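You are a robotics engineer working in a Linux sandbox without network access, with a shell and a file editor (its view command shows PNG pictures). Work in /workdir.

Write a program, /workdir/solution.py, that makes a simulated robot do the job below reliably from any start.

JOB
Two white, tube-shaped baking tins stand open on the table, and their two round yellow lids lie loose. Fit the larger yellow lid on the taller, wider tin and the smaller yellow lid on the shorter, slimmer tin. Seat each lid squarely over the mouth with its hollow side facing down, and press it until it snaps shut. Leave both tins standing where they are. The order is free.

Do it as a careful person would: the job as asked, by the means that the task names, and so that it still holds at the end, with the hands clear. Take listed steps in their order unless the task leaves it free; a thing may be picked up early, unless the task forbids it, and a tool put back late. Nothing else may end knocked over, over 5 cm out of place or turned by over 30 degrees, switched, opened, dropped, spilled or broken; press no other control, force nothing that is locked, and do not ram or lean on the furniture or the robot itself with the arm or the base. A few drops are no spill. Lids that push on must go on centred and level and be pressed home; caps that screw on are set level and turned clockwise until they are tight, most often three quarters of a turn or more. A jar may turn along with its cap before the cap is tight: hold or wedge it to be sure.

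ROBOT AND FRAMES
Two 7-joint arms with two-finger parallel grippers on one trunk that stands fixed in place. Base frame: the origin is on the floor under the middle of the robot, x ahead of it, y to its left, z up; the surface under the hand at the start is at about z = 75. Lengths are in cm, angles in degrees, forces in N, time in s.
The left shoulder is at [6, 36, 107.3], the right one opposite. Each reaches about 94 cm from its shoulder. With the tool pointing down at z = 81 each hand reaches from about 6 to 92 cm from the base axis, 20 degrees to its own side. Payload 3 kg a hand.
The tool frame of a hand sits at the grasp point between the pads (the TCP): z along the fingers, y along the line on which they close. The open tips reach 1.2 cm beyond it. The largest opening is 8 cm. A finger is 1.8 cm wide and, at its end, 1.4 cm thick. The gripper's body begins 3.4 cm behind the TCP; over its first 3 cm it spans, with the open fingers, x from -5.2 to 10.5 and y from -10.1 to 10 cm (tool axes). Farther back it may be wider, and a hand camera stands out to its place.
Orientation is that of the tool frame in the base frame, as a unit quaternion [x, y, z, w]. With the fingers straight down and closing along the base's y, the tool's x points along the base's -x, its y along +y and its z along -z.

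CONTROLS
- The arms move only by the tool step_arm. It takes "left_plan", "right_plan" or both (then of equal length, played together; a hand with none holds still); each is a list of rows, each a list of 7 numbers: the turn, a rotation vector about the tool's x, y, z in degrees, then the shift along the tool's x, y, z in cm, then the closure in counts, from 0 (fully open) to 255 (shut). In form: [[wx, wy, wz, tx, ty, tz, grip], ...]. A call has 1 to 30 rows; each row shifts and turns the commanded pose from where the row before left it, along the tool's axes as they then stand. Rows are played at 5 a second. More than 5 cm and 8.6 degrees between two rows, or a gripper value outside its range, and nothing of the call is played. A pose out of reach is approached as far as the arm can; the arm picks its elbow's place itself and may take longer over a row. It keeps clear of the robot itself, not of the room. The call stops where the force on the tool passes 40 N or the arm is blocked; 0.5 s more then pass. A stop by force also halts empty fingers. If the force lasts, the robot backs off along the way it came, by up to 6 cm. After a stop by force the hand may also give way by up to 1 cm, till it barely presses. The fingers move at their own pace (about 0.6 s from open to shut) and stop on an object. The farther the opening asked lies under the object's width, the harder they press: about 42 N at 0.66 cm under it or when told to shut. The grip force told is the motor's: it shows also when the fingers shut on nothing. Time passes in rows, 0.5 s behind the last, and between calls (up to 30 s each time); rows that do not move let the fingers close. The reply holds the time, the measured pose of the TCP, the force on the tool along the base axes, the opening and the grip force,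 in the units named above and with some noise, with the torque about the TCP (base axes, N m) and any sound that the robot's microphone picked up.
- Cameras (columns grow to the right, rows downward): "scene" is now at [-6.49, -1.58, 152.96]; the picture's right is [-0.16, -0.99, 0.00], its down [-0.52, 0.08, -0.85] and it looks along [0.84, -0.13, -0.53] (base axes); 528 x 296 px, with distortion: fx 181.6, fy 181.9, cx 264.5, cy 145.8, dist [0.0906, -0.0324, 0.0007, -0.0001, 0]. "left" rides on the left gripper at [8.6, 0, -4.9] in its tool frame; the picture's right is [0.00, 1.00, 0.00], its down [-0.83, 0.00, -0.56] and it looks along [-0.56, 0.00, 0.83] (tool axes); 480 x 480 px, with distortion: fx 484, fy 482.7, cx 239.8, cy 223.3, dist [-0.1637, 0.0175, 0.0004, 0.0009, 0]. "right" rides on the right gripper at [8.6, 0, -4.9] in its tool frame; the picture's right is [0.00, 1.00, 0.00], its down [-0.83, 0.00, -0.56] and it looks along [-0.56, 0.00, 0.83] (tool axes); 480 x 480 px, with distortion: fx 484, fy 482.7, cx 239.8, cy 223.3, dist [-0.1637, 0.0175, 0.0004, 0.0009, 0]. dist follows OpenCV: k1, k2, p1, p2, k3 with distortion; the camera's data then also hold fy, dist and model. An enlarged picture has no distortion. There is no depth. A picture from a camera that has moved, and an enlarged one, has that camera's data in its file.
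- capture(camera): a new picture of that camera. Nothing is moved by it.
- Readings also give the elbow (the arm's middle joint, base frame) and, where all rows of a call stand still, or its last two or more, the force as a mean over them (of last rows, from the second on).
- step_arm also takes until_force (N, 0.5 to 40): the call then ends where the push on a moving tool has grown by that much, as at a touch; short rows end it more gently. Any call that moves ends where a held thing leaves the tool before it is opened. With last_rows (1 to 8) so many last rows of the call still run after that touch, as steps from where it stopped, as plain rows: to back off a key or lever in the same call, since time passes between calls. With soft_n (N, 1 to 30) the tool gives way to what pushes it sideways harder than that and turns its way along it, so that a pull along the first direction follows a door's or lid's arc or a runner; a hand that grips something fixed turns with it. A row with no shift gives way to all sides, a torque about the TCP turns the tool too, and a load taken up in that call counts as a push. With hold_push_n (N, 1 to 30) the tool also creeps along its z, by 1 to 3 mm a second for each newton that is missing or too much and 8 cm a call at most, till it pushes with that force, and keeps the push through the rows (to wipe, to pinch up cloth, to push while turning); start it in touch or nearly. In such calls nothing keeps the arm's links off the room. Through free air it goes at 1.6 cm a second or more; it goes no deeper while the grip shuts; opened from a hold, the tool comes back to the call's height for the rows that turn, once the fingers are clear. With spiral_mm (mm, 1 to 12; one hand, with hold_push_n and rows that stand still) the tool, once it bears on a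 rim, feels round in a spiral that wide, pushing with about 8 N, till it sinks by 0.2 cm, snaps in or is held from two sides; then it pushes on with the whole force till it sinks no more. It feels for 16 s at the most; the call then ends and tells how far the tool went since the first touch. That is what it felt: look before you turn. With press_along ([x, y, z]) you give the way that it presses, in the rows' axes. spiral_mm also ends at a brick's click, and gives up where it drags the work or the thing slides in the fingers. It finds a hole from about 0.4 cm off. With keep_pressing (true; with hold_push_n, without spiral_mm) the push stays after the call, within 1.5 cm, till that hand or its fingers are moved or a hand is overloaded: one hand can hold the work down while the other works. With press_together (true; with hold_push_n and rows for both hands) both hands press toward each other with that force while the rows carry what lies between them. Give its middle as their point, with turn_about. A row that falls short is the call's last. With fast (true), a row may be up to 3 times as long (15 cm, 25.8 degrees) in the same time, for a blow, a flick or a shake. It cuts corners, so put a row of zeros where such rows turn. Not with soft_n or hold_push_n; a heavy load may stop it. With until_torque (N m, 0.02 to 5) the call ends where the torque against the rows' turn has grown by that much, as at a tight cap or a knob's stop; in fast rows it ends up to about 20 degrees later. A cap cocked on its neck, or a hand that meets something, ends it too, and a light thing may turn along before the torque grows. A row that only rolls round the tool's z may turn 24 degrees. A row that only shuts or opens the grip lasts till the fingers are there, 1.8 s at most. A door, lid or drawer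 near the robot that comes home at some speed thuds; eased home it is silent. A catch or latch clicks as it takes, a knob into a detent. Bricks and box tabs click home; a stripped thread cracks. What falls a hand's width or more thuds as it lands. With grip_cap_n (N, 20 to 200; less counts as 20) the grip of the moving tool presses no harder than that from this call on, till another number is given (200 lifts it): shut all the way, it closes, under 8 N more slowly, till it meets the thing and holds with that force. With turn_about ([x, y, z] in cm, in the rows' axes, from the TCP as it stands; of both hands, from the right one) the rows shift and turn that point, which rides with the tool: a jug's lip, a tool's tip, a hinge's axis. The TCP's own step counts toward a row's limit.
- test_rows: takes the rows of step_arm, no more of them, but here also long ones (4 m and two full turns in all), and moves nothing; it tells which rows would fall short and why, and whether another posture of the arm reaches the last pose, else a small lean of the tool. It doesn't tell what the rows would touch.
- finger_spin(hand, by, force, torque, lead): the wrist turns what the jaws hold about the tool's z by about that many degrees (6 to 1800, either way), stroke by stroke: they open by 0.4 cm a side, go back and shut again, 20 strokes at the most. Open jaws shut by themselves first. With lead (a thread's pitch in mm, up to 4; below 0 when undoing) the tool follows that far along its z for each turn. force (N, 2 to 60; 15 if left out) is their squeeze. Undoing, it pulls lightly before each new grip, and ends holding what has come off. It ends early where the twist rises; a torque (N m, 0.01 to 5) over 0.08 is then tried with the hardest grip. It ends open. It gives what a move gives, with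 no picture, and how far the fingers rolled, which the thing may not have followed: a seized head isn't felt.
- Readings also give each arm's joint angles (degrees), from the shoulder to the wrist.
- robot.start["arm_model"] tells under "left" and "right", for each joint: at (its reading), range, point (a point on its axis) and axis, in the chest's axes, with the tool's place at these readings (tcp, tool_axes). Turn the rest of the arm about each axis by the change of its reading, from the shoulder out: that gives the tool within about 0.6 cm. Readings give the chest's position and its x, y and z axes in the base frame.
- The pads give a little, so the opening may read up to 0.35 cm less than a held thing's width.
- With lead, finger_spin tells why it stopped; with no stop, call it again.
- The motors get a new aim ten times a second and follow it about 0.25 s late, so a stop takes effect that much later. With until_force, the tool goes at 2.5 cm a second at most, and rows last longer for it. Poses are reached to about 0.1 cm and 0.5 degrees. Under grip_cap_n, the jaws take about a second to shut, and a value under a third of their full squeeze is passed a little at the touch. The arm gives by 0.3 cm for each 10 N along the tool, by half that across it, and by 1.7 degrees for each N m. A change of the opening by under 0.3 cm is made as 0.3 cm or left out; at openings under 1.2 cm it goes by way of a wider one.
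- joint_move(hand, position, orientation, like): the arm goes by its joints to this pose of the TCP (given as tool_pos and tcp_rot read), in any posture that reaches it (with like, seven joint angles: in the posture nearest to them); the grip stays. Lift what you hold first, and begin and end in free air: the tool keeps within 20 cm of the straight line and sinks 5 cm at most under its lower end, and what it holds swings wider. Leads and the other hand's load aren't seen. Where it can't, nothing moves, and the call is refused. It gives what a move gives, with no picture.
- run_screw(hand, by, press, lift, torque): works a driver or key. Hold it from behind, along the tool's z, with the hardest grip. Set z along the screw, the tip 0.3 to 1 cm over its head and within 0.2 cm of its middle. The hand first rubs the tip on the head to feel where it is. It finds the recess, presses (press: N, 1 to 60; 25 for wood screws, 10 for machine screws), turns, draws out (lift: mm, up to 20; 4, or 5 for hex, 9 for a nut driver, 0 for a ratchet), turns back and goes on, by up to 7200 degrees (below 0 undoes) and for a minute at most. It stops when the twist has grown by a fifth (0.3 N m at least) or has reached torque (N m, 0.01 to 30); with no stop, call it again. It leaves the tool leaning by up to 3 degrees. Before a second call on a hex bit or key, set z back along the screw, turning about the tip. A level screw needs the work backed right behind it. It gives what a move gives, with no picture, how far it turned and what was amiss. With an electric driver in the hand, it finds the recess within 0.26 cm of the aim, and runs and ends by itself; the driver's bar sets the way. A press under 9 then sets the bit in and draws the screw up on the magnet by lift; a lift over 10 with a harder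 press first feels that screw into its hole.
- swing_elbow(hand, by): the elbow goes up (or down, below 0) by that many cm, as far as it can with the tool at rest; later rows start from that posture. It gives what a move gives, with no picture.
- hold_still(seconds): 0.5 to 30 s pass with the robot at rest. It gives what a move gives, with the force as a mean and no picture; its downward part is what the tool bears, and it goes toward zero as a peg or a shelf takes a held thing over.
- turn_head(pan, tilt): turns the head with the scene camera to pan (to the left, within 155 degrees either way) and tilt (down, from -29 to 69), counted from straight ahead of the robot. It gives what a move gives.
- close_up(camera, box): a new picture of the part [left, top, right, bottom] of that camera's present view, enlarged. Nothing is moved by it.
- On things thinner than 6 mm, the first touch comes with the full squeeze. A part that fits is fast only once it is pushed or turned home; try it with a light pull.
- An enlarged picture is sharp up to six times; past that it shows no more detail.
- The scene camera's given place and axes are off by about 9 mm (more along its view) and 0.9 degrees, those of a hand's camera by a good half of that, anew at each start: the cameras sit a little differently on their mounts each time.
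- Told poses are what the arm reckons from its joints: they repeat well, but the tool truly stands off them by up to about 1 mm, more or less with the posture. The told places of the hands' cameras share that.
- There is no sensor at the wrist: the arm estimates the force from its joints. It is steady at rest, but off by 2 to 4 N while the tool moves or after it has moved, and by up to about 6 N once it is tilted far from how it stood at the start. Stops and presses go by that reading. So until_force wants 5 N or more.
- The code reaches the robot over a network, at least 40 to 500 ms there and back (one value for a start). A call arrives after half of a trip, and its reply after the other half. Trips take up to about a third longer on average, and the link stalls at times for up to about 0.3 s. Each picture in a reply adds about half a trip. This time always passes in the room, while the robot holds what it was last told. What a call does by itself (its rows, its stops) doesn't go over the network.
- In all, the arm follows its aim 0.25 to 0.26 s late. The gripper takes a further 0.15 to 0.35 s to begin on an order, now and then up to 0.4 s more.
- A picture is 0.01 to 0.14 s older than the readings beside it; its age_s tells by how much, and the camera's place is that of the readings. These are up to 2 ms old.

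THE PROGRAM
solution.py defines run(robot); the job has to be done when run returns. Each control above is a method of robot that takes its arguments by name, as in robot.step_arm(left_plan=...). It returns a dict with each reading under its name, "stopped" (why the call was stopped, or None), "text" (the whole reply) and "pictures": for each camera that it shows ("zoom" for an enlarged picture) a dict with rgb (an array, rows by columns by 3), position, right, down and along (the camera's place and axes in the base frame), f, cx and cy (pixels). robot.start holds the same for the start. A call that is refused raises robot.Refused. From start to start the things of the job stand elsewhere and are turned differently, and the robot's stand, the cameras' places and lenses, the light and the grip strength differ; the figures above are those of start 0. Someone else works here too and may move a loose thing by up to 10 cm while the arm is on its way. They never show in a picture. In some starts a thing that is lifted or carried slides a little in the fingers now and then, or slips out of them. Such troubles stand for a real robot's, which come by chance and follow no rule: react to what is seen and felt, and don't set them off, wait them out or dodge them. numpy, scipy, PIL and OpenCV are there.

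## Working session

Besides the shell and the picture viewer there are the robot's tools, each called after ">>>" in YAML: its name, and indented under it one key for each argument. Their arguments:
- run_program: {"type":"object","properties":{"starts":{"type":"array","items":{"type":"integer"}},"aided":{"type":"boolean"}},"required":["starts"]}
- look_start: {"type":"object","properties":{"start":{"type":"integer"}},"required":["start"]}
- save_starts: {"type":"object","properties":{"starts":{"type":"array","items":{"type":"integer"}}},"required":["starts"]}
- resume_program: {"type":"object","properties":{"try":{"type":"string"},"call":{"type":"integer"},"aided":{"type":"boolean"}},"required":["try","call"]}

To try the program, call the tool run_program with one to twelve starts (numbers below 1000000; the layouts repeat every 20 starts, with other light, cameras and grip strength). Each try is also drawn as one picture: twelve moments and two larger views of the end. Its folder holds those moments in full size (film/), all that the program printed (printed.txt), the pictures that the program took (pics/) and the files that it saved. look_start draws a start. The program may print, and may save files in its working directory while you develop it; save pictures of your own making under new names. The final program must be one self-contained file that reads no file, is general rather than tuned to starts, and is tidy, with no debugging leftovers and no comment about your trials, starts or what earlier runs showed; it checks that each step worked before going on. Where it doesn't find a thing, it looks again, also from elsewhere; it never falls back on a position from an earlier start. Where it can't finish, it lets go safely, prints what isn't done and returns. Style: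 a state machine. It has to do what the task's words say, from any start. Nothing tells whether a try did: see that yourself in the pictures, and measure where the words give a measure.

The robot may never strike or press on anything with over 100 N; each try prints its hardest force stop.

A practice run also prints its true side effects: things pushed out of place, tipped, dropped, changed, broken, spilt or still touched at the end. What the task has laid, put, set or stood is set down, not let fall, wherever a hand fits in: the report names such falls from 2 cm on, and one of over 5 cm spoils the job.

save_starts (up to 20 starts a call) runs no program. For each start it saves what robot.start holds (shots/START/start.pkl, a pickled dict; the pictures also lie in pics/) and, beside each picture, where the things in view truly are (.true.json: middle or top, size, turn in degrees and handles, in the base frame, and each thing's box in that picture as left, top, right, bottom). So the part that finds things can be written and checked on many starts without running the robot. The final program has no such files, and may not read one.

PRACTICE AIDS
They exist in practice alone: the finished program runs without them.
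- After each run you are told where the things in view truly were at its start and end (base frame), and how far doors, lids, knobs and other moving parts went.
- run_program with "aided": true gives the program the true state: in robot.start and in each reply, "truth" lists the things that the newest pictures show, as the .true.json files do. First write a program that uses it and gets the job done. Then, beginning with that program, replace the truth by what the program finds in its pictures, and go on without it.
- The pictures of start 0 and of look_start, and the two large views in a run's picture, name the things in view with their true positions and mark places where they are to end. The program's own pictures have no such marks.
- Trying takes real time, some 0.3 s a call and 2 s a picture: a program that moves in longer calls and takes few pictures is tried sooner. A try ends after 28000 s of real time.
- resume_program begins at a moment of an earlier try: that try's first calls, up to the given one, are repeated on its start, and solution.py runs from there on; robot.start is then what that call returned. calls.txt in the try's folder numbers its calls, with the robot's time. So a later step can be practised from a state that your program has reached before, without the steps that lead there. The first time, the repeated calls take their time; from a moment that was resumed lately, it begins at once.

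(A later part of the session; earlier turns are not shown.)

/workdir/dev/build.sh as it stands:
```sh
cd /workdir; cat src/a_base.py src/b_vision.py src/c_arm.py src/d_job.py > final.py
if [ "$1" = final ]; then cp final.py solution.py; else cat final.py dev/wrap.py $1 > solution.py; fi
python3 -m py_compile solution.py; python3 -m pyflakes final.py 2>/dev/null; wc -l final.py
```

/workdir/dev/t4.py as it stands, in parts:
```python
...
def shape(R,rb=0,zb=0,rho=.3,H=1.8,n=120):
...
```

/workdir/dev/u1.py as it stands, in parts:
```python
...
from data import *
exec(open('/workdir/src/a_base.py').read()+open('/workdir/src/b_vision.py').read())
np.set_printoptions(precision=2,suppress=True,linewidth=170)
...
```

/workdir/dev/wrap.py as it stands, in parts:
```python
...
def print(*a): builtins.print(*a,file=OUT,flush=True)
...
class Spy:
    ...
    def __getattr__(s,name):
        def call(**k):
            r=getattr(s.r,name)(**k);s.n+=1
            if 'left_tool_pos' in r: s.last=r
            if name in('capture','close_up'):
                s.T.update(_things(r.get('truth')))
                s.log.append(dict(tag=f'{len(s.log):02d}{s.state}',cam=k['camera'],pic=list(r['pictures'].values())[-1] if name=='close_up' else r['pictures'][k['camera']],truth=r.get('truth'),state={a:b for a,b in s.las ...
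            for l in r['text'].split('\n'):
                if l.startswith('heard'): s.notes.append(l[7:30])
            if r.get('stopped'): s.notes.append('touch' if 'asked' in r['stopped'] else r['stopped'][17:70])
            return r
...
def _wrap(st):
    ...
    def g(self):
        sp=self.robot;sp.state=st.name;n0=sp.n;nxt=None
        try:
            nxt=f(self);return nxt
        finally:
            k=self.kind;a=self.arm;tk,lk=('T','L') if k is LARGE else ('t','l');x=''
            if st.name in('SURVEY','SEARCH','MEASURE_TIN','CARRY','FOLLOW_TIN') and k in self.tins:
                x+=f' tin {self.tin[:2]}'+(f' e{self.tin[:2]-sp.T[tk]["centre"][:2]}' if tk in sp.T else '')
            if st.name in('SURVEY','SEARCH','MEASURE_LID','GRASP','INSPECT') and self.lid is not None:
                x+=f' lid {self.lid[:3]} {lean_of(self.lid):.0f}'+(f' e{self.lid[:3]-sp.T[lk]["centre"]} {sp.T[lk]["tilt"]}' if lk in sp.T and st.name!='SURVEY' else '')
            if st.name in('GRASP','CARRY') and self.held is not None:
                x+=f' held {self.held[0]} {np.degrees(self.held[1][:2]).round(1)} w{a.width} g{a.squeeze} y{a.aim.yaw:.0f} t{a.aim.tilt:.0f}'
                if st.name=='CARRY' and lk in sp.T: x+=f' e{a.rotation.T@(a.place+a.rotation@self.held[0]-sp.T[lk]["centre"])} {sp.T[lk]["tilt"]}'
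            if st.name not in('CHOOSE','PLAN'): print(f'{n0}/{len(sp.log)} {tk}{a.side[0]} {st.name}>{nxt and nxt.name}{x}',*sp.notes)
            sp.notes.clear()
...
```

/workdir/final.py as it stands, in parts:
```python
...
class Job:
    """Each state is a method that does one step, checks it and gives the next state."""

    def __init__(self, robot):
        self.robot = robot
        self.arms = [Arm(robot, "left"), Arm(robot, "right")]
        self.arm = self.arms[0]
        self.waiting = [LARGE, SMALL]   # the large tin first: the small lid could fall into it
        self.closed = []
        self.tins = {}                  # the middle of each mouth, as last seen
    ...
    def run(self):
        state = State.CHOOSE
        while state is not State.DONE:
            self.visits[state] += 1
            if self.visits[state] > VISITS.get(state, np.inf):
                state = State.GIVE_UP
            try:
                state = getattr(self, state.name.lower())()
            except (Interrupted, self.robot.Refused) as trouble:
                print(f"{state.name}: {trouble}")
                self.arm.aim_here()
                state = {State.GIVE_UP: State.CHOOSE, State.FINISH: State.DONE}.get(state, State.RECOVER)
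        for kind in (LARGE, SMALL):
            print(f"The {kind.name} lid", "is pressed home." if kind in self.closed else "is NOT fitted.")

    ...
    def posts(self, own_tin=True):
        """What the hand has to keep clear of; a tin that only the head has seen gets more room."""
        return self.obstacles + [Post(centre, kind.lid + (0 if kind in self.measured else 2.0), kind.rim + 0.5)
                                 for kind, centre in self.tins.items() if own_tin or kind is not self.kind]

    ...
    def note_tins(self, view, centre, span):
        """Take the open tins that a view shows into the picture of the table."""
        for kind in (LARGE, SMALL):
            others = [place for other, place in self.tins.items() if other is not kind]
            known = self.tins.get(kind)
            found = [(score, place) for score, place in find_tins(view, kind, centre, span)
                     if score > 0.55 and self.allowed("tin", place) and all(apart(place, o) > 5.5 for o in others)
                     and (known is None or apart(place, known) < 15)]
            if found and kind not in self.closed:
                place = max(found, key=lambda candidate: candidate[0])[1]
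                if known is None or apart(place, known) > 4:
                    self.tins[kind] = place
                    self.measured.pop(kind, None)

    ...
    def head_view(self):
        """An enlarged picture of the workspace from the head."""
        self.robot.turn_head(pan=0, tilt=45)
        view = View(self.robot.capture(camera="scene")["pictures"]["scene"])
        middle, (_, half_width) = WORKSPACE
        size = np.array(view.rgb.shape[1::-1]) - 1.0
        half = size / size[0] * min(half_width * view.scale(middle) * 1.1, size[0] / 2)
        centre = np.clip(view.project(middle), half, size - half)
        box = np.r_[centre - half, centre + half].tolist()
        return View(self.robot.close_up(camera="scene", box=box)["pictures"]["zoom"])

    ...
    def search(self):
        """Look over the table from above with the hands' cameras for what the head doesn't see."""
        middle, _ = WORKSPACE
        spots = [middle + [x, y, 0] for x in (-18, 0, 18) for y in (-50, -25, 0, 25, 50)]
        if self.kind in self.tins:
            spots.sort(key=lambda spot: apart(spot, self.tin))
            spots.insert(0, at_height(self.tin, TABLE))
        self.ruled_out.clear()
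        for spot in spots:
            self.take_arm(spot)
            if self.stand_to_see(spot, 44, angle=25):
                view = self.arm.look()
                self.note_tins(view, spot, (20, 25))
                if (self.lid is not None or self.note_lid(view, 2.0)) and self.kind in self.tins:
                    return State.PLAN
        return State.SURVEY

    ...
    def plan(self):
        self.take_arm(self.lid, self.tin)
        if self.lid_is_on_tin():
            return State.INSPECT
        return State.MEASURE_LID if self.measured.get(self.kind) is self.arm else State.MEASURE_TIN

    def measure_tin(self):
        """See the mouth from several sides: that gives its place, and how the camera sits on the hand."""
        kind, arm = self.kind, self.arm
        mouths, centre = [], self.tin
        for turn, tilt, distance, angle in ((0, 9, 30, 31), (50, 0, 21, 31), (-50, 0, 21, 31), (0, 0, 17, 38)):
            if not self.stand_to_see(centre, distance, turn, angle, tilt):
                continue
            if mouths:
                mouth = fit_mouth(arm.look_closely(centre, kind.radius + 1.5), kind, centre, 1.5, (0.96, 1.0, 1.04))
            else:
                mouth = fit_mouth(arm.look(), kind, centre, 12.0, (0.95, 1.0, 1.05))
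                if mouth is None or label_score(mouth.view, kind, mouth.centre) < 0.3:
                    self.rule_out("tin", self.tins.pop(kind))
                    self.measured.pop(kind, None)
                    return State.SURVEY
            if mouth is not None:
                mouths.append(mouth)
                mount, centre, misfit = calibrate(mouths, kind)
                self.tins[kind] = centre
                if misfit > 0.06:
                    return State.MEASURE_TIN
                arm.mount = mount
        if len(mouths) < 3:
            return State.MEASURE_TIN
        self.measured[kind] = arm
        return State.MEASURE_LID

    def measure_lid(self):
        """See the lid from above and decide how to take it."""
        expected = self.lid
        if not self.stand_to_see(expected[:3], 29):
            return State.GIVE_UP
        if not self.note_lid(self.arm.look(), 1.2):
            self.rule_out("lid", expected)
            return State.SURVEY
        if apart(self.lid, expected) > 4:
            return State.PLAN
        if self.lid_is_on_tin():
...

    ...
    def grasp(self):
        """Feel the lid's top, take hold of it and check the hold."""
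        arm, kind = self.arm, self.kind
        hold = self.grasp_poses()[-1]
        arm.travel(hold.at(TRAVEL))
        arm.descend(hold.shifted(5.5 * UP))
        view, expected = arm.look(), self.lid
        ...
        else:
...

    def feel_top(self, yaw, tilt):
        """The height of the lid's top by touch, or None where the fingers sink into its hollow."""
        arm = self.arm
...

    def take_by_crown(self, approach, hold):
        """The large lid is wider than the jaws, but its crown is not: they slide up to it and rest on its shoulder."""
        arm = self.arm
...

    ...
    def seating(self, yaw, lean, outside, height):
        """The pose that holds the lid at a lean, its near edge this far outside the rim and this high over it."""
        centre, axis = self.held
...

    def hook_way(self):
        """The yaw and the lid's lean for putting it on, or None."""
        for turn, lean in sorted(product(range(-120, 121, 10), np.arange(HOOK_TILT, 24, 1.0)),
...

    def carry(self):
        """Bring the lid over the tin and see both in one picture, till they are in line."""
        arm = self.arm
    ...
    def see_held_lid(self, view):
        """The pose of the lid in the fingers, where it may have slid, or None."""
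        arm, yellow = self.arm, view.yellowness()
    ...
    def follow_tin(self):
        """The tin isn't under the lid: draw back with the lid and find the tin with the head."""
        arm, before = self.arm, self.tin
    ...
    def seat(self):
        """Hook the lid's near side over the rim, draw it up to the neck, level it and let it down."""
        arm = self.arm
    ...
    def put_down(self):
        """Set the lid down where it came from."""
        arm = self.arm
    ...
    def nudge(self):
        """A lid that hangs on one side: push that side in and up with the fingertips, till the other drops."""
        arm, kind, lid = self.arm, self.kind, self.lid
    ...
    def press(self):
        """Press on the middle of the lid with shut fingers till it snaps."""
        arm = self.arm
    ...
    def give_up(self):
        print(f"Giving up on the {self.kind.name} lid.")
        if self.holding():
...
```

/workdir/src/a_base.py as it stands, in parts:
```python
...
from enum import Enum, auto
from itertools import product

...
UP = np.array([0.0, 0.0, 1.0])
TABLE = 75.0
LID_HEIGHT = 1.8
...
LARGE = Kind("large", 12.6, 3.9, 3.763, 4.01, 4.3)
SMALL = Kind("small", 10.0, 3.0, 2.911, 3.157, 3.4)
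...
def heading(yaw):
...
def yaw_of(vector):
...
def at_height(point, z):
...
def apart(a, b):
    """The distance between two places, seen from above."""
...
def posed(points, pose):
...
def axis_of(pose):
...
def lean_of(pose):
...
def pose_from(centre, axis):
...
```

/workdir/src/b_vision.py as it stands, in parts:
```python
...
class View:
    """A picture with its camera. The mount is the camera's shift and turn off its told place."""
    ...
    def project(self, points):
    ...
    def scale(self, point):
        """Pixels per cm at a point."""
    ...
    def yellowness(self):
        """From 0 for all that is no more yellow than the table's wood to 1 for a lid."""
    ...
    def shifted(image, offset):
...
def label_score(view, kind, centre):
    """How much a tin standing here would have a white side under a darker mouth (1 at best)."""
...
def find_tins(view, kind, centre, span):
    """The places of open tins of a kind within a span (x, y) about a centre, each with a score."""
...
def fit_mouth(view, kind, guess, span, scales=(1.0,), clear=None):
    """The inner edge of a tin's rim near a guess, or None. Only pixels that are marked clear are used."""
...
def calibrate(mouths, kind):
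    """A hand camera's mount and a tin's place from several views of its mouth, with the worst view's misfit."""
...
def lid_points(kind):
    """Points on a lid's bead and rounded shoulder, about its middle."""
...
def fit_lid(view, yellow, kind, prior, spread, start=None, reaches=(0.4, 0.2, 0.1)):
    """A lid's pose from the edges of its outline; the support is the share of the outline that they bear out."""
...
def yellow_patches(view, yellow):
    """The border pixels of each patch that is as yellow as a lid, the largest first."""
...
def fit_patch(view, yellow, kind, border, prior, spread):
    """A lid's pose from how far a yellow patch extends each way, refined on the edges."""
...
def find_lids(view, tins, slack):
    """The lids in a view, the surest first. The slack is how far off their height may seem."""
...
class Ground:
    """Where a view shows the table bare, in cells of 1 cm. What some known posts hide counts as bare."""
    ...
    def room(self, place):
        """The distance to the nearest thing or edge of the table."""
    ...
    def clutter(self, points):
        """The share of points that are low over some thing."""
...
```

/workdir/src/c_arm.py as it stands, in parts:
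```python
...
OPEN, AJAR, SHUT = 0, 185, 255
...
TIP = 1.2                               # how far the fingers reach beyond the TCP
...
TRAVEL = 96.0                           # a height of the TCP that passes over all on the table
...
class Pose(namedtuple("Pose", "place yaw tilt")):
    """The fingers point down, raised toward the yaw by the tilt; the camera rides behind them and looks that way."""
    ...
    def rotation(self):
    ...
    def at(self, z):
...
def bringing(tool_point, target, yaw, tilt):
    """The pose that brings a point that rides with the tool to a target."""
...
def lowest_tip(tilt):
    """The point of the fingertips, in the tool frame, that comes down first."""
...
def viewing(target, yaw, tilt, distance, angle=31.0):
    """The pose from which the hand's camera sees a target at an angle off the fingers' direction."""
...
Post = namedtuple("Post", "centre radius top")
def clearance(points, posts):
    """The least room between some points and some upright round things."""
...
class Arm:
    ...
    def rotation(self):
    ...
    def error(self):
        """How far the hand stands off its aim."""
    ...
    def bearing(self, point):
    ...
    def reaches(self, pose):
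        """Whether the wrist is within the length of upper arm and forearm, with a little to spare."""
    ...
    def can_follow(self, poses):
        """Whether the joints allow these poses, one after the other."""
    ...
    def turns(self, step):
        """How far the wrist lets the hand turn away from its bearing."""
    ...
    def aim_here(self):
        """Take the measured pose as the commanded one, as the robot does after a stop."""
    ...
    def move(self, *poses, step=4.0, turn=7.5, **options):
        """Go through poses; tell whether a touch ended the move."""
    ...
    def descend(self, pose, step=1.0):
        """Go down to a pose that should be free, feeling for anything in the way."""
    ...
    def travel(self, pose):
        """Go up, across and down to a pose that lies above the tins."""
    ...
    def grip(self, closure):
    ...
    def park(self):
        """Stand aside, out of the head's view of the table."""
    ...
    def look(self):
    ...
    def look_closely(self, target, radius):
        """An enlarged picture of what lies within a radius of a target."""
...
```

View /tmp/m.png

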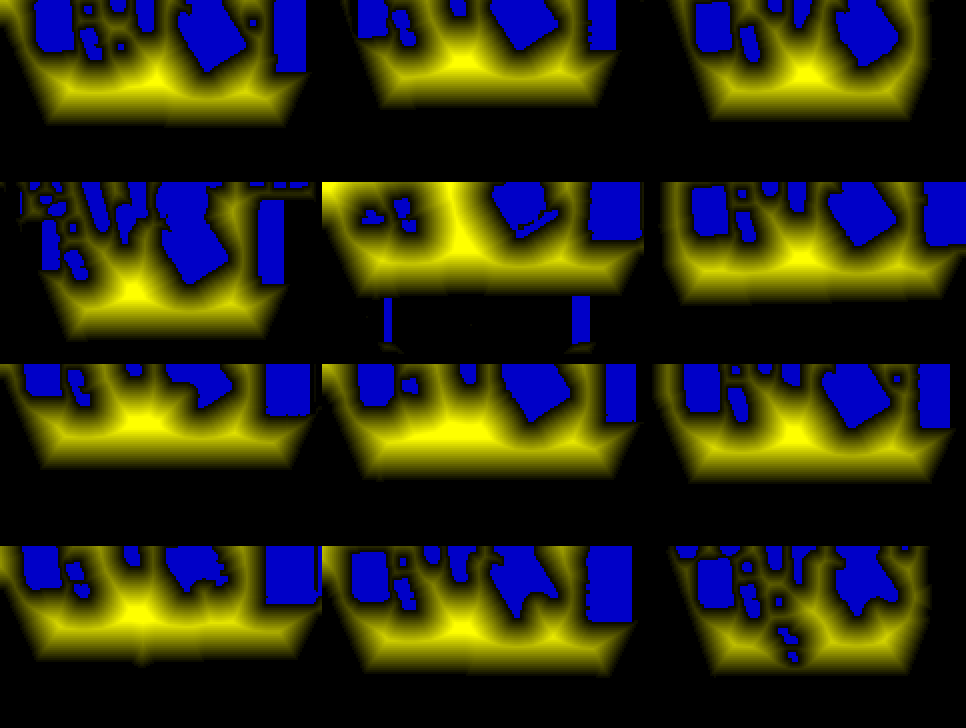

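```bash
cd /workdir && cat > src/d_job.py <<'E'
# ---------------------------------------------------------------- the job

WORKSPACE = np.array([66.0, 0.0, TABLE]), (36.0, 62.0)      # its middle, and how far it extends in x and y
HOVER = 3.0             # a held lid waits this high over the rim
HOOK_TILT = 7.0         # the near side of a lid goes on first, lower by this angle
HOOK_GAP = 0.15         # it passes the rim this far outside
HOOK_DEPTH = 0.35
LEVEL = 6.0             # a lid that leans less than this can be taken or pressed home
LOW_TILT = 22           # with the fingers on the table, more tilt would put the camera down


class State(Enum):
    CHOOSE = auto()
    SURVEY = auto()
    SEARCH = auto()
    PLAN = auto()
    MEASURE_TIN = auto()
    MEASURE_LID = auto()
    GRASP = auto()
    CARRY = auto()
    FOLLOW_TIN = auto()
    SEAT = auto()
    RELEASE = auto()
    INSPECT = auto()
    NUDGE = auto()
    PRESS = auto()
    DRAG = auto()
    PINCH = auto()
    STAND_UP = auto()
    TOPPLE = auto()
    PUT_DOWN = auto()
    RECOVER = auto()
    GIVE_UP = auto()
    FINISH = auto()
    DONE = auto()


VISITS = Counter({state: 30 for state in State})            # how often a state may come up for one lid
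VISITS.update({State.SEARCH: -26, State.MEASURE_TIN: -20, State.GRASP: -12, State.NUDGE: -18, State.PRESS: -25})


class Job:
    """Each state is a method that does one step, checks it and gives the next state."""

    def __init__(self, robot):
        self.robot = robot
        self.arms = [Arm(robot, "left"), Arm(robot, "right")]
        self.arm = self.arms[0]
        self.waiting = [LARGE, SMALL]   # the large tin first: the small lid could fall into it
        self.closed = []
        self.tins = {}                  # the middle of each mouth, as last seen
        self.measured = {}              # for a tin, the arm whose camera has measured it
        self.kind = self.lid = None
        self.other_lids = []
        self.ground = None
        self.held = None                # the lid's middle and axis in the tool frame
        self.origin = None              # the pose in which it was picked up
        self.hemmed_in = False          # the hand met something on its way to the lid
        self.visits = Counter()
        self.ruled_out = []             # places where a closer look found nothing

    def run(self):
        state = State.CHOOSE
        while state is not State.DONE:
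            self.visits[state] += 1
            if self.visits[state] > VISITS.get(state, 30):
                state = State.GIVE_UP
            try:
                state = getattr(self, state.name.lower())()
            except (Interrupted, self.robot.Refused) as trouble:
                print(f"{state.name}: {trouble}")
                self.arm.aim_here()
                state = {State.GIVE_UP: State.CHOOSE, State.FINISH: State.DONE}.get(state, State.RECOVER)
        for kind in (LARGE, SMALL):
            print(f"The {kind.name} lid", "is pressed home." if kind in self.closed else "is NOT fitted.")

    # ------------------------------------------------------------ helpers

    @property
    def tin(self):
        return self.tins[self.kind]

    @property
    def lid_top(self):
        return self.lid[:3] + LID_HEIGHT / 2 * UP

    def lid_is_on_tin(self):
        return apart(self.lid, self.tin) < 4.5 and self.lid[2] > self.kind.rim - 3

    def holding(self):
        return self.held is not None and self.arm.squeeze > 4 and self.arm.width > 0.15

    def note_hold(self, lid):
        """Remember how a lid in this pose lies in the hand."""
        self.held = self.arm.rotation.T @ (lid[:3] - self.arm.place), self.arm.rotation.T @ axis_of(lid)

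    def posts(self, own_tin=True):
        """What the hand has to keep clear of; a tin that only the head has seen gets more room."""
        return self.other_lids + [Post(centre, kind.lid + (0 if kind in self.measured else 2.0), kind.rim + 0.5)
                                  for kind, centre in self.tins.items() if own_tin or kind is not self.kind]

    def easiest(self, options, opening, own_tin=True):
        """Of some options, each an effort and poses, the easiest poses that the arm can take without touching."""
        arm, posts, fit = self.arm, self.posts(own_tin), []
        for effort, poses in options:
            if all(map(arm.reaches, poses)):
                hull = arm.hull(poses, opening)
                if clearance(hull, posts) > 0.5:
                    fit.append((effort + 1000 * self.ground.clutter(hull), poses))
        fit.sort(key=lambda option: option[0])
        return next((poses for _, poses in fit[:25] if arm.can_follow(poses)), None)

    def approaches(self, poses_for, target, tilts, turns=None):
        """Options for each yaw and tilt: a hand that is straight and faces the target has it easiest."""
        return [(abs(turn) + 4 * tilt, poses_for(self.arm.bearing(target) + turn, tilt))
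                for turn, tilt in product(turns or self.arm.turns(10), tilts)]

    def take_arm(self, arm):
        """Work on with this arm, the other one aside."""
        if arm is not self.arm:
            self.arm.park()
            self.arm = arm

    def nearest_arm(self, place):
        return min(self.arms, key=lambda arm: apart(place, arm.shoulder))

    def stand_to_see(self, target, distance, turn=0.0, angle=31.0, least_tilt=0):
        poses = [viewing(target, self.arm.bearing(target) + turn, tilt, distance, angle)
                 for tilt in range(least_tilt, 46, 3)]
        pose = next(filter(self.arm.reaches, poses), None)
        if pose is not None:
            self.arm.closure = OPEN
            self.arm.travel(pose)
        return pose is not None

    def allowed(self, what, place):
        return not any(what == other and apart(place, spot) < 3 for other, spot in self.ruled_out)

    def note_tins(self, view, centre, span):
        """Take the open tins that a view shows into the picture of the table."""
        for kind in (LARGE, SMALL):
            others = [place for other, place in self.tins.items() if other is not kind]
            known = self.tins.get(kind)
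            found = [(score, place) for score, place in find_tins(view, kind, centre, span)
                     if score > 0.55 and self.allowed("tin", place) and all(apart(place, o) > 5.5 for o in others)
                     and (known is None or apart(place, known) < 15)]
            if found and kind not in self.closed:
                place = max(found, key=lambda candidate: candidate[0])[1]
                if known is None or apart(place, known) > 4:
                    self.tins[kind] = place
                    self.measured.pop(kind, None)

    def note_lids(self, view, slack):
        """Take the lids' poses from a view; tell whether it shows the present one."""
        lids = [lid for lid in find_lids(view, self.tins.values(), slack) if self.allowed("lid", lid.pose)]
        self.lid = next((lid.pose for lid in lids if lid.kind is self.kind), None)
        self.other_lids = [Post(lid.pose[:3], lid.kind.lid, TABLE + LID_HEIGHT)
                           for lid in lids if lid.kind in self.waiting][:1] or self.other_lids
        return self.lid is not None

    def head_view(self):
        """An enlarged picture of the workspace from the head."""
        self.robot.turn_head(pan=0, tilt=45)
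        view = View(self.robot.capture(camera="scene")["pictures"]["scene"])
        middle, (_, half_width) = WORKSPACE
        size = np.array(view.rgb.shape[1::-1]) - 1.0
        half = size / size[0] * min(half_width * view.scale(middle) * 1.1, size[0] / 2)
        centre = np.clip(view.project(middle), half, size - half)
        box = np.r_[centre - half, centre + half].tolist()
        return View(self.robot.close_up(camera="scene", box=box)["pictures"]["zoom"])

    # ------------------------------------------------------------ finding

    def choose(self):
        if not self.waiting:
            return State.FINISH
        self.kind = self.waiting.pop(0)
        self.other_lids, self.ruled_out, self.hemmed_in = [], [], False
        self.visits.clear()
        for arm in self.arms:
            arm.snapped = False
        return State.SURVEY

    def survey(self):
        """Find tins and lids roughly with the head's camera, and map the bare table."""
        for arm in self.arms:
            self.take_arm(arm)
        self.arm.park()
        view = self.head_view()
        self.note_tins(view, *WORKSPACE)
        seen = self.note_lids(view, 2.5)
        own_lid = [Post(self.lid[:3], self.kind.lid, self.lid_top[2])] if seen else []
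        self.ground = Ground(view, self.posts() + own_lid)
        return State.PLAN if seen and self.kind in self.tins else State.SEARCH

    def search(self):
        """Look over the table from above with the hands' cameras for what the head doesn't see."""
        middle, _ = WORKSPACE
        spots = [middle + [x, y, 0] for y in (50, 25, 0, -25, -50) for x in (-18, 0, 18)]
        if self.kind in self.tins:
            spots = sorted([at_height(self.tin, TABLE), *spots], key=lambda spot: apart(spot, self.tin))
        self.ruled_out.clear()
        for spot in spots:
            self.take_arm(self.nearest_arm(spot))
            if self.stand_to_see(spot, 44, angle=25):
                view = self.arm.look()
                self.note_tins(view, spot, (20, 25))
                if (self.lid is not None or self.note_lids(view, 2.0)) and self.kind in self.tins:
                    return State.PLAN
        return State.SURVEY

    def plan(self):
        """Choose the arm: the tin must be in its reach, and a lid is best taken from straight above."""
        def stretch(arm):
            to_lid, to_tin = apart(self.lid, arm.shoulder), apart(self.tin, arm.shoulder)
            return max(to_lid + 7, to_tin) + 5 * max(to_tin - 84, 0) - 3 * (self.measured.get(self.kind) is arm)

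        if self.lid[2] > self.kind.rim - 3:
            self.take_arm(self.measured.get(self.kind) or self.nearest_arm(self.lid))
            return State.INSPECT
        self.take_arm(min(self.arms, key=stretch))
        return State.MEASURE_LID if self.measured.get(self.kind) is self.arm else State.MEASURE_TIN

    def measure_tin(self):
        """See the mouth from several sides: that gives its place, and how the camera sits on the hand."""
        kind, arm = self.kind, self.arm
        mouths, centre = [], self.tin
        for turn, tilt, distance, angle in ((0, 9, 30, 31), (50, 0, 21, 31), (-50, 0, 21, 31), (0, 0, 17, 38)):
            if not self.stand_to_see(centre, distance, turn, angle, tilt):
                continue
            if mouths:
                mouth = fit_mouth(arm.look_closely(centre, kind.radius + 1.5), kind, centre, 1.5, (0.96, 1.0, 1.04))
            else:
                mouth = fit_mouth(arm.look(), kind, centre, 12.0, (0.95, 1.0, 1.05))
                if mouth is None or label_score(mouth.view, kind, mouth.centre) < 0.3:
                    self.ruled_out.append(("tin", self.tins.pop(kind)))
                    self.measured.pop(kind, None)
                    return State.SURVEY
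            if mouth is not None:
                mouths.append(mouth)
                mount, centre, misfit = calibrate(mouths, kind)
                self.tins[kind] = centre
                if misfit > 0.06:
                    return State.MEASURE_TIN
                arm.mount = mount
        if len(mouths) < 3:
            return State.MEASURE_TIN
        self.measured[kind] = arm
        return State.PLAN

    def measure_lid(self):
        """See the lid from above and decide how to take it."""
        expected = self.lid
        if not self.stand_to_see(at_height(expected, TABLE + LID_HEIGHT / 2), 29):
            return State.DRAG
        if not self.note_lids(self.arm.look(), 1.2):
            self.ruled_out.append(("lid", expected))
            return State.SURVEY
        if apart(self.lid, expected) > 4 or self.lid[2] > self.kind.rim - 3:
            return State.PLAN
        if lean_of(self.lid) > 75:
            return State.TOPPLE
        return State.GRASP

    # ------------------------------------------------------------ taking the lid to the tin

    def grasp_poses(self, yaw, tilt):
        """The poses from which the lid is approached and in which it is held."""
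        top = self.lid_top
        if self.kind is LARGE:
            return [Pose(top + (TIP - 0.35) * UP - back * heading(yaw), yaw, tilt) for back in (2.7, 1.15)]
        depth = bringing(lowest_tip(tilt), top - (LID_HEIGHT - 0.25) * UP, yaw, tilt).place[2]
        return [bringing([0, 0, 0.55], top, yaw, tilt).at(depth)]

    def grasp(self):
        """Feel the lid's top, take hold of it and check the hold."""
        arm, kind = self.arm, self.kind
        poses = self.easiest(self.approaches(self.grasp_poses, self.lid, [0] if kind is LARGE else [0, 6, 12, 18]), 8.0)
        if poses is None or self.hemmed_in or lean_of(self.lid) > 2 * LEVEL:
            return State.DRAG
        _, yaw, tilt = hold = poses[-1]
        arm.travel(hold.at(TRAVEL))
        self.hemmed_in = True
        arm.descend(hold.shifted(5.5 * UP))
        self.hemmed_in = False
        view, expected = arm.look(), self.lid
        lid = fit_lid(view, view.yellowness(), kind, expected, [1, 1, 0.3, 3, 3], reaches=(0.8, 0.4, 0.2, 0.1))
        if lid.support < 0.55 or apart(lid.pose, expected) > 1:
            return State.MEASURE_LID
        self.lid = lid.pose
        top = self.feel_top(yaw, tilt)
        if top is None:
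            return State.PINCH
        if top > TABLE + LID_HEIGHT + 0.4:
            return State.DRAG
        self.lid = np.r_[self.lid[:2], top - LID_HEIGHT / 2, 0, 0]
        self.hemmed_in = True
        (self.take_by_crown if kind is LARGE else self.take_by_skirt)(*self.grasp_poses(yaw, tilt))
        self.hemmed_in = False
        self.note_hold(self.lid)
        self.origin = arm.aim
        return State.CARRY if self.holding() else State.RECOVER

    def feel_top(self, yaw, tilt):
        """The height of the lid's top by touch, or None where the fingers sink into its hollow."""
        arm = self.arm
        tip = lowest_tip(tilt)
        pose = bringing(tip, self.lid_top - 0.8 * heading(yaw), yaw, tilt)
        arm.closure = 200
        arm.move(pose.shifted(1.0 * UP), step=1.0)
        touched = arm.move(pose.shifted(-1.0 * UP), step=0.2, until_force=5)
        top = (arm.place + arm.rotation @ tip)[2]
        arm.move(pose.shifted(1.0 * UP))
        return top if touched and top > self.lid[2] + 0.2 else None

    def take_by_crown(self, approach, hold):
        """The large lid is wider than the jaws, but its crown is not: they slide up to it and rest on its shoulder."""
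        arm = self.arm
        arm.closure = OPEN
        arm.move(approach.shifted(1.2 * UP), step=0.5)
        arm.move(approach.shifted(0.2 * UP), step=0.4)
        hold = hold.shifted(-0.7 * arm.error[2] * UP)
        eased = hold.shifted(-0.3 * heading(hold.yaw))
        arm.move(hold.shifted(0.2 * UP), hold.shifted(0.2 * UP), eased.shifted(0.2 * UP), step=0.3)
        arm.move(eased.shifted(-0.15 * UP))
        arm.grip(16)
        arm.grip(16)

    def take_by_skirt(self, hold):
        arm = self.arm
        arm.grip(OPEN)
        arm.move(hold.shifted(2.5 * UP))
        arm.descend(hold.shifted(-arm.error), step=0.5)
        arm.grip(60)
        arm.grip(60)

    def seating(self, yaw, lean, outside, height):
        """The pose that holds the lid at a lean, its near edge this far outside the rim and this high over it."""
        centre, axis = self.held
        backward = np.array([1.0, 0, 0]) - axis[0] * axis
        edge = centre + self.kind.radius * backward / np.linalg.norm(backward) - LID_HEIGHT / 2 * axis
        tilt = lean - np.degrees(np.arctan2(axis[0], -axis[2]))
        return bringing(edge, self.tin - (self.kind.radius + outside) * heading(yaw) + height * UP, yaw, tilt)

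    def hook_way(self):
        """The yaw and the lid's lean for putting it on, or None."""
        arm, posts = self.arm, self.posts(own_tin=False)
        ways = product(range(-110, 111, 10), np.arange(HOOK_TILT, 30, 1.0))
        for turn, lean in sorted(ways, key=lambda way: abs(way[0]) + 4 * way[1]):
            yaw = arm.bearing(self.tin) + turn
            poses = [self.seating(yaw, lean, -0.3, height) for height in (HOVER, -1.3)]
            if all(map(arm.reaches, poses)) and clearance(arm.hull(poses, 8.0), posts) > 0.5:
                return yaw, lean
        return None

    def see_held_lid(self, view):
        """The pose of the lid in the fingers, where it may have slid, or None."""
        arm, yellow = self.arm, view.yellowness()
        centre, axis = self.held
        prior = pose_from(arm.place + arm.rotation @ centre, arm.rotation @ axis)
        fits = [fit_lid(view, yellow, self.kind, prior, [0.6, 0.6, 0.3, 3, 3], reaches=(0.8, 0.4, 0.2, 0.1, 0.1))]
        fits += [fit_patch(view, yellow, self.kind, border, prior, [1, 1, 1, 10, 10])
                 for border in yellow_patches(view, yellow)[:1]]
        best = fits[0] if fits[0].support > fits[-1].support - 0.1 else fits[-1]
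        return best.pose if best.support > 0.5 and np.linalg.norm(best.pose[:3] - prior[:3]) < 3 else None

    def carry(self):
        """Bring the lid over the tin and see both in one picture, till they are in line."""
        arm = self.arm
        way = self.hook_way()
        if way is None:
            return State.PUT_DOWN
        hover = self.seating(*way, HOOK_GAP, HOVER)
        if apart(hover.place, arm.place) > 2:
            level = max(hover.place[2], LARGE.rim + 5.5)
            arm.move(arm.aim.at(level), hover.at(level), step=3.0)
        arm.move(hover, step=2.0)
        view = arm.look()
        lid = self.see_held_lid(view)
        if lid is None or not self.holding():
            return State.RECOVER
        self.note_hold(lid)
        hidden = cv2.convexHull(view.project(posed(lid_points(self.kind) * 1.06, lid)).astype(np.int32))
        clear = cv2.fillConvexPoly(np.ones(view.rgb.shape[:2], np.float32), hidden, 0)
        mouth = fit_mouth(view, self.kind, self.tin, 1.5, clear=clear)
        if mouth is None:
            return State.FOLLOW_TIN
        self.tins[self.kind] = mouth.centre
        return State.SEAT if apart(self.seating(*way, HOOK_GAP, HOVER).place, hover.place) < 1.0 else State.CARRY

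    def follow_tin(self):
        """The tin isn't under the lid: draw back with the lid and find the tin with the head."""
        arm, before = self.arm, self.tin
        arm.travel(self.origin.at(TRAVEL))
        self.note_tins(self.head_view(), before, (16, 16))
        way = self.hook_way()
        if way is not None and apart(self.tin, before) > 1:
            arm.travel(self.seating(*way, HOOK_GAP, 8.0))
            view = arm.look()
            mouth = fit_mouth(view, self.kind, self.tin, 4.0, clear=1 - view.yellowness())
            if mouth is not None:
                self.tins[self.kind] = mouth.centre
                self.measured[self.kind] = arm
                return State.CARRY
        self.measured.pop(self.kind, None)
        return State.PUT_DOWN

    def seat(self):
        """Hook the lid's near side over the rim, draw it up to the neck, level it and let it down."""
        arm = self.arm
        way = self.hook_way()
        if way is None:
            return State.PUT_DOWN
        yaw, lean = way
        arm.move(self.seating(yaw, lean, HOOK_GAP, 0.6), step=1.0)
        leans = [angle for angle in np.arange(lean, -1, -1.0) if arm.reaches(self.seating(yaw, angle, -0.3, -1.3))]
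        path = [self.seating(yaw, lean, HOOK_GAP, -HOOK_DEPTH),
                *(self.seating(yaw, angle, -0.15, -HOOK_DEPTH) for angle in leans),
                self.seating(yaw, leans[-1], -0.1, -1.0 - 0.1 * leans[-1])]
        arm.move(*(pose.shifted(-arm.error) for pose in path), step=0.2, turn=1.5, until_force=6)
        return State.RELEASE

    def release(self):
        """Let go and see that the lid stays behind; one that sticks in the open jaws is levered off."""
        arm = self.arm
        resting = arm.aim
        arm.grip(OPEN if arm.width > 3 else AJAR)
        arm.move(resting.shifted(3 * UP), step=1.5)
        lid = self.see_held_lid(arm.look())
        if lid is not None and np.linalg.norm(lid[:3] - arm.place - arm.rotation @ self.held[0]) < 1:
            arm.move(resting.shifted(-0.5 * UP), step=0.3, until_force=8)
            heel, tilt = lowest_tip(1), min(resting.tilt + 15, LOW_TILT if resting.place[2] < SMALL.rim else 45)
            arm.move(bringing(heel, arm.place + arm.rotation @ heel - 0.2 * UP, resting.yaw, tilt), turn=2.0)
            return State.RELEASE
        self.held = None
        if resting.place[2] < SMALL.rim - 3:
            return State.SURVEY
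        self.lid = np.r_[self.tin, 0, 0]
        return State.INSPECT

    # ------------------------------------------------------------ closing the tin

    def inspect(self):
        """See how the lid sits on its tin."""
        expected = at_height(self.lid, self.kind.rim)
        if not (self.stand_to_see(expected, 24, least_tilt=6)
                and self.note_lids(self.arm.look_closely(expected, self.kind.lid + 3.5), 2.0)
                and self.lid[2] > self.kind.rim - 3):
            return State.SURVEY
        if lean_of(self.lid) > LEVEL or self.lid[2] > self.kind.rim + 0.3:
            return State.NUDGE
        self.tins[self.kind] = at_height(self.lid, self.kind.rim)
        if self.arm.snapped:
            self.closed.append(self.kind)
            return State.CHOOSE
        return State.PRESS

    def nudge(self):
        """A lid that hangs on one side: push that side in and up with the fingertips, till the other drops."""
        arm, kind, lid = self.arm, self.kind, self.lid
        beyond, rise = ((0.25, 1.0), (0.4, 1.4), (0.25, 0.0), (0.5, 0.5))[(self.visits[State.NUDGE] - 1) % 4]
        axis = axis_of(lid)
        low = heading(yaw_of(axis if lean_of(lid) > LEVEL else lid[:3] - self.tin))
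        outward = low - (low @ axis) * axis
        outward /= np.linalg.norm(outward)
        shoulder, bead = (lid[:3] + kind.lid * outward + height * axis for height in (0.6, -0.9))
        neck = min(self.tin @ low, bead @ low - kind.lid + 0.1)
        self.tins[kind] = at_height(lid[:3] + (neck - lid[:3] @ low) * low, kind.rim)

        def poses_for(yaw, tilt):
            half = 0.9 if abs(heading(yaw) @ low) > 0.7 else 1.4
            start = shoulder + (half + 0.6) * low + (TIP - 1.3) * UP
            end = at_height(self.tin + (kind.lid + half - beyond) * low, start[2] + rise)
            return [Pose(place, yaw, tilt) for place in (start, start - 0.7 * low, end)]

        turn = (yaw_of(low) - arm.bearing(self.tin) + 45) % 90 - 45
        options = self.approaches(poses_for, self.tin, range(0, 42, 2), (turn, turn - 90, turn + 90))
        poses = self.easiest(options, 0.0, own_tin=False)
        if poses is None:
            return State.GIVE_UP
        start, contact, end = poses
        arm.closure = SHUT
        arm.travel(start.at(kind.rim + 5))
        if not arm.move(start, step=0.5, until_force=8):
            arm.move(contact, end, step=0.15, until_force=8)
        arm.move(arm.aim.shifted(0.8 * low), step=0.4)
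        return State.INSPECT

    def press(self):
        """Press on the middle of the lid with shut fingers till it snaps."""
        arm = self.arm

        def poses_for(yaw, tilt):
            return [bringing(lowest_tip(tilt), self.lid_top + height * UP, yaw, tilt) for height in (0.8, -1.8)]

        options = self.approaches(poses_for, self.lid, range(0, 42, 2), range(-90, 91, 15))
        poses = self.easiest(options, 0.0, own_tin=False)
        if poses is None:
            return State.GIVE_UP
        above, below = poses
        arm.closure = SHUT
        arm.travel(above.shifted(3 * UP))
        arm.descend(above)
        arm.move(below, step=0.1, until_force=min(27 + 3 * self.visits[State.PRESS], 36))
        arm.move(above, step=1.0)
        return State.INSPECT

    # ------------------------------------------------------------ a lid that lies badly

    def spots(self, room, count):
        """The best places for the lid: near it, in the arm's reach, with some room of bare table, off the tins."""
        def effort(spot):
            crowding = sum(max(post.radius + 11 - apart(spot, post.centre), 0) for post in self.posts())
            stretch = max(apart(spot, self.arm.shoulder) - 72, 0)
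            return apart(spot, self.lid) + 5 * (crowding + stretch + 2 * max(room - self.ground.room(spot), 0))

        spots = [at_height(self.lid, TABLE) + [x, y, 0] for x, y in product(range(-24, 25, 3), repeat=2)]
        return sorted(((effort(spot), spot) for spot in spots), key=lambda pair: pair[0])[:count]

    def drag(self):
        """Draw the lid to a better spot, with the fingertips on its middle."""
        kind, lid = self.kind, at_height(self.lid, TABLE)
        if self.lid[2] > TABLE + kind.lid + 1.5:
            return State.GIVE_UP

        def slides_to(spot):
            path = np.linspace(lid, spot, 12)
            return apart(spot, lid) > 4 and all(clearance(path, [post]) > min(kind.lid, clearance(path[:1], [post]) - 0.05)
                                                for post in self.posts())

        spots = [spot for _, spot in self.spots(kind.lid + 5, 120) if slides_to(spot)][:4]
        for spot, arm in product(spots, sorted(self.arms, key=lambda arm: apart(lid, arm.shoulder))):
            def poses_for(yaw, tilt):
                pose = bringing(lowest_tip(tilt), lid + 0.3 * kind.lid * heading(yaw_of(spot - lid)) + 0.4 * UP, yaw, tilt)
                return [pose.shifted(share * (spot - lid)) for share in (0, 0.5, 1)]

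            self.take_arm(arm)
            poses = self.easiest(self.approaches(poses_for, lid, (0, 10, 20)), 0.0)
            if poses is not None:
                arm.closure = SHUT
                arm.travel(poses[0].at(TRAVEL))
                arm.descend(poses[0].shifted((2 * (self.lid[2] - TABLE) + 1.5) * UP))
                arm.move(poses[0], step=0.3, until_force=6)
                pressing = arm.aim.shifted(-0.2 * UP)
                arm.move(pressing, pressing.shifted(spot - lid), step=0.6, until_force=20)
                arm.move(arm.aim.shifted(3 * UP), step=1.0)
                self.hemmed_in = False
                return State.SURVEY
        return State.GIVE_UP

    def pinch(self):
        """The lid lies hollow side up: take it by its wall, with the hand tilted as far as the table allows."""
        arm, kind = self.arm, self.kind

        def poses_for(yaw, tilt, side):
            wall = at_height(self.lid, TABLE + 0.55) + (kind.lid - 0.15) * heading(yaw + side)
            return [bringing([0, 0, 0.7], wall, yaw, tilt).at(bringing(lowest_tip(tilt), wall, yaw, tilt).place[2])]

        poses = self.easiest([option for side in (90, -90) for option in
                              self.approaches(partial(poses_for, side=side), self.lid, [LOW_TILT])], 2.2)
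        if poses is None:
            return State.DRAG
        arm.closure = AJAR
        arm.travel(poses[0].at(TRAVEL))
        self.hemmed_in = True
        arm.descend(poses[0].shifted(3 * UP))
        arm.descend(poses[0].shifted(-arm.error), step=0.5)
        self.hemmed_in = False
        arm.grip(SHUT)
        arm.grip(SHUT)
        self.note_hold(np.r_[at_height(self.lid, TABLE + LID_HEIGHT / 2), 180, 0])
        self.origin = arm.aim
        return State.STAND_UP if self.holding() else State.RECOVER

    def stand_up(self):
        """Turn the pinched lid upright and stand it on its edge, its hollow toward the hand."""
        arm, kind = self.arm, self.kind

        def poses_for(spot, turn):
            standing = bringing(self.held[0], spot + kind.lid * UP, arm.bearing(spot) + turn, LOW_TILT - 91)
            return [standing.shifted(4 * UP), standing, standing.shifted(-3.5 * standing.rotation[:, 2])]

        poses = self.easiest([(4 * effort, poses_for(spot, arm.sign * turn))
                              for effort, spot in self.spots(kind.lid + 9, 40) for turn in (-125, -100, 100)], 2.2)
        if poses is None:
            self.hemmed_in = True
            return State.PUT_DOWN
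        above, standing, clear = poses
        arm.move(arm.aim.at(TRAVEL), above.at(TRAVEL), step=3.0)
        arm.descend(above)
        arm.move(standing.shifted(-0.5 * UP), step=0.2, until_force=6)
        if not self.holding():
            return State.RECOVER
        arm.grip(AJAR)
        self.held = None
        arm.move(clear, step=1.0)
        self.lid = pose_from(standing.place + standing.rotation @ centre, -heading(standing.yaw))
        return State.TOPPLE

    def topple(self):
        """Push over a lid that stands on its edge, so that the side that was taken for its top comes up."""
        arm, way = self.arm, -heading(yaw_of(axis_of(self.lid)))
        top = at_height(self.lid, TABLE + 2 * self.kind.lid - 0.3)

        def poses_for(yaw, tilt):
            return [Pose(top + far * way, yaw, tilt) for far in (-3.5, 1.5)]

        poses = self.easiest(self.approaches(poses_for, top, (0, 10, 20)), 0.0)
        if poses is None:
            return State.GIVE_UP
        arm.closure = SHUT
        arm.travel(poses[0].at(TRAVEL))
        arm.descend(poses[0])
        arm.move(poses[1], step=0.7, until_force=8)
        return State.SURVEY

    # ------------------------------------------------------------ backing out

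    def put_down(self):
        """Set the lid down where it came from."""
        self.arm.travel(self.origin.at(TRAVEL))
        self.arm.move(self.origin.shifted(0.1 * UP), step=0.5, until_force=6)
        return State.RELEASE

    def recover(self):
        """After a stop or a slip: put down a lid that is still held, else draw back and look again."""
        arm = self.arm
        arm.grip(arm.closure)
        if self.holding():
            return State.PUT_DOWN
        self.held = None
        arm.grip(OPEN if arm.width > 3 else AJAR)
        arm.move(arm.aim.shifted(3 * UP), step=1.5)
        return State.SURVEY

    def give_up(self):
        print(f"Giving up on the {self.kind.name} lid.")
        if self.holding():
            self.put_down()
            self.release()
        return State.CHOOSE

    def finish(self):
        for arm in self.arms:
            arm.closure = OPEN
            self.take_arm(arm)
        self.arm.park()
        return State.DONE


def run(robot):
    Job(robot).run()
E
python3 - <<'E'
def sub(path, old, new):
    s=open(path).read()
    assert s.count(old)==1, (path, old, s.count(old))
    open(path,'w').write(s.replace(old,new))
sub('/workdir/src/a_base.py','from itertools import product','from functools import partial\nfrom itertools import product')
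sub('/workdir/src/d_job.py','''VISITS = Counter({state: 30 for state in State})            # how often a state may come up for one lid
VISITS.update({State.SEARCH: -26, State.MEASURE_TIN: -20, State.GRASP: -12, State.NUDGE: -18, State.PRESS: -25})
''','''# How often a state may come up for one lid; 60 for all the others.
VISITS = {State.SURVEY: 30, State.SEARCH: 5, State.MEASURE_TIN: 10, State.GRASP: 24, State.NUDGE: 12, State.PRESS: 5,
          State.DRAG: 8, State.PINCH: 8, State.TOPPLE: 8, State.PUT_DOWN: 8, State.RELEASE: 20}
''')
sub('/workdir/src/d_job.py','VISITS.get(state, 30)','VISITS.get(state, 60)')
sub('/workdir/src/d_job.py','''        arm, kind = self.arm, self.kind

        def poses_for(spot, turn):
            standing = bringing(self.held[0],''','''        arm, kind, (centre, _) = self.arm, self.kind, self.held

        def poses_for(spot, turn):
            standing = bringing(centre,''')
sub('/workdir/dev/wrap.py',"'GRASP','INSPECT')","'GRASP','INSPECT','STAND_UP')")
sub('/workdir/dev/wrap.py',"if st.name in('GRASP','CARRY') and","if st.name in('GRASP','CARRY','PINCH') and")
sub('/workdir/dev/wrap.py',"if 'left_tool_pos' in r: s.last=r","if 'left_tool_pos' in r: s.last=r\n            if name=='test_rows': s.n-=1;s.notes+=[] if 'every row' in r['text'] else ['x']")
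E
bash dev/build.sh; grep -c . runs/030_start102/calls.txt
```

```text
1251 final.py
93
```

```bash
cd /workdir && python3 - <<'E'
def sub(path, old, new):
    s=open(path).read()
    assert s.count(old)==1, (path, old, s.count(old))
    open(path,'w').write(s.replace(old,new))
p='/workdir/src/d_job.py'
sub(p,"return apart(self.lid, self.tin) < 4.5 and self.lid[2] > self.kind.rim - 3","return self.lid[2] > self.kind.rim - 3")
sub(p,"        if self.lid[2] > self.kind.rim - 3:\n            self.take_arm","        if self.lid_is_on_tin():\n            self.take_arm")
sub(p,"> 4 or self.lid[2] > self.kind.rim - 3:","> 4 or self.lid_is_on_tin():")
sub(p,'''self.kind.lid + 3.5), 2.0)
                and self.lid[2] > self.kind.rim - 3):
            return State.SURVEY
''','''self.kind.lid + 3.5), 2.0)
                and self.lid_is_on_tin()):
            return State.SURVEY
        if any(apart(self.lid, tin) < kind.radius for kind, tin in self.tins.items() if kind is not self.kind):
            return State.GIVE_UP
        if apart(self.lid, self.tin) > self.kind.radius:
            self.tins[self.kind] = at_height(self.lid, self.kind.rim)
''')
E
bash dev/build.sh
```

```text
1255 final.py
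```

>>> run_program:
  starts: [102,80,64,6]
  aided: true

```text
start 102: the program ran to its end; ended at 20 s after 18 calls; force stops 0; side effects: none; picture: runs/031_start102/film.png
truly, at the start (base frame, cm): cocoa tin middle [64.1, 14.0, 81.3], turned 89.0 degrees; empty baking powder tin middle [64.3, -24.7, 80.0], turned 15.0 degrees; lid middle [70.0, 26.0, 75.9], turned -90.0 degrees; lid middle [68.0, -2.0, 75.9], turned -90.0 degrees
truly, at the end (base frame, cm): cocoa tin middle [64.1, 14.0, 81.3], turned 89.0 degrees; empty baking powder tin middle [64.3, -24.7, 80.0], turned 15.0 degrees; lid middle [70.0, 26.0, 75.9], turned -90.0 degrees; lid middle [92.0, 37.0, 85.3], turned -80.0 degrees; choc spread jar middle [92.0, 37.0, 80.5], turned -80.0 degrees; teaspoon middle [90.0, 25.0, 75.7], turned -15.0 degrees; lid middle [68.0, -2.0, 75.9], turned -90.0 degrees

start 80: the program ran to its end; ended at 27 s after 18 calls; force stops 0; side effects: none; picture: runs/031_start80/film.png
truly, at the start (base frame, cm): cocoa tin middle [78.7, -5.6, 81.3], turned 48.0 degrees; empty baking powder tin middle [68.4, -22.2, 80.0], turned -119.0 degrees; lid middle [65.0, 16.0, 75.9], turned -90.0 degrees; lid middle [63.0, -12.0, 75.9], turned -90.0 degrees; lid middle [87.0, 27.0, 85.3], turned -80.0 degrees; choc spread jar middle [87.0, 27.0, 80.5], turned -80.0 degrees; teaspoon middle [85.0, 15.0, 75.7], turned -15.0 degrees
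truly, at the end (base frame, cm): cocoa tin middle [78.7, -5.6, 81.3], turned 48.0 degrees; empty baking powder tin middle [68.4, -22.2, 80.0], turned -119.0 degrees; lid middle [65.0, 16.0, 75.9], turned -90.0 degrees; lid middle [87.0, 27.0, 85.3], turned -80.0 degrees; choc spread jar middle [87.0, 27.0, 80.5], turned -80.0 degrees; teaspoon middle [85.0, 15.0, 75.7], turned -15.0 degrees; lid middle [63.0, -12.0, 75.9], turned -90.0 degrees

start 64: the program ran to its end; ended at 25 s after 18 calls; force stops 0; side effects: none; picture: runs/031_start64/film.png
truly, at the start (base frame, cm): cocoa tin middle [66.8, 7.4, 81.3], turned 175.0 degrees; empty baking powder tin middle [48.5, -32.8, 80.0], turned -32.0 degrees; lid middle [67.0, 42.0, 85.3], turned -80.0 degrees; choc spread jar middle [67.0, 42.0, 80.5], turned -80.0 degrees; teaspoon middle [65.0, 30.0, 75.7], turned -15.0 degrees; salt drum lid middle [91.5, 30.5, 92.8], turned -65.0 degrees; lid middle [45.0, 31.0, 75.9], turned -90.0 degrees; wooden spoon middle [78.0, -42.5, 75.8], turned 2.0 degrees; mug middle [83.9, 16.3, 79.8], turned -20.0 degrees; salt drum middle [91.5, 30.5, 84.0], turned -65.0 degrees; checked tea towel middle [77.9, -15.7, 75.2], its own corners [[72.0, -34.5, 75.1], [71.9, -34.4, 75.3], [97.4, -18.5, 75.3], [97.5, -18.6, 75.1]], 51% lying open; lid middle [43.0, 3.0, 75.9], turned -90.0 degrees; baking tray middle [80.0, -61.5, 75.9], turned 0.0 degrees; tablespoon middle [91.0, -35.6, 75.4], turned -174.0 degrees; steel mixing bowl middle [87.6, -8.5, 80.2], turned -90.0 degrees
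truly, at the end (base frame, cm): cocoa tin middle [66.8, 7.4, 81.3], turned 175.0 degrees; empty baking powder tin middle [48.5, -32.8, 80.0], turned -32.0 degrees; lid middle [45.0, 31.0, 75.9], turned -90.0 degrees; lid middle [67.0, 42.0, 85.3], turned -80.0 degrees; lid middle [43.0, 3.0, 75.9], turned -90.0 degrees; choc spread jar middle [67.0, 42.0, 80.5], turned -80.0 degrees; teaspoon middle [65.0, 30.0, 75.7], turned -15.0 degrees
truly, parts that move: dial turns from 0 (shut) to 355 (open) degrees: 0 at the start, 0 to 0 on the way, 0 at the end; kitchen scale tare button slides from 0 (shut) to 2 (open) mm: -0 at the start, -0 to -0 on the way, -0 at the end

start 6: the program ran to its end; ended at 30 s after 18 calls; force stops 0; side effects: none; picture: runs/031_start6/film.png
truly, at the start (base frame, cm): cocoa tin middle [86.7, 5.7, 81.3], turned 149.0 degrees; empty baking powder tin middle [66.6, -21.2, 80.0], turned 109.0 degrees; lid middle [65.0, 21.0, 75.9], turned -90.0 degrees; lid middle [63.0, -7.0, 75.9], turned -90.0 degrees; lid middle [87.0, 32.0, 85.3], turned -80.0 degrees
truly, at the end (base frame, cm): cocoa tin middle [86.7, 5.7, 81.3], turned 149.0 degrees; empty baking powder tin middle [66.6, -21.2, 80.0], turned 109.0 degrees; lid middle [65.0, 21.0, 75.9], turned -90.0 degrees; lid middle [87.0, 32.0, 85.3], turned -80.0 degrees; choc spread jar middle [87.0, 32.0, 80.5], turned -80.0 degrees; teaspoon middle [85.0, 20.0, 75.7], turned -15.0 degrees; lid middle [63.0, -7.0, 75.9], turned -90.0 degrees
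```

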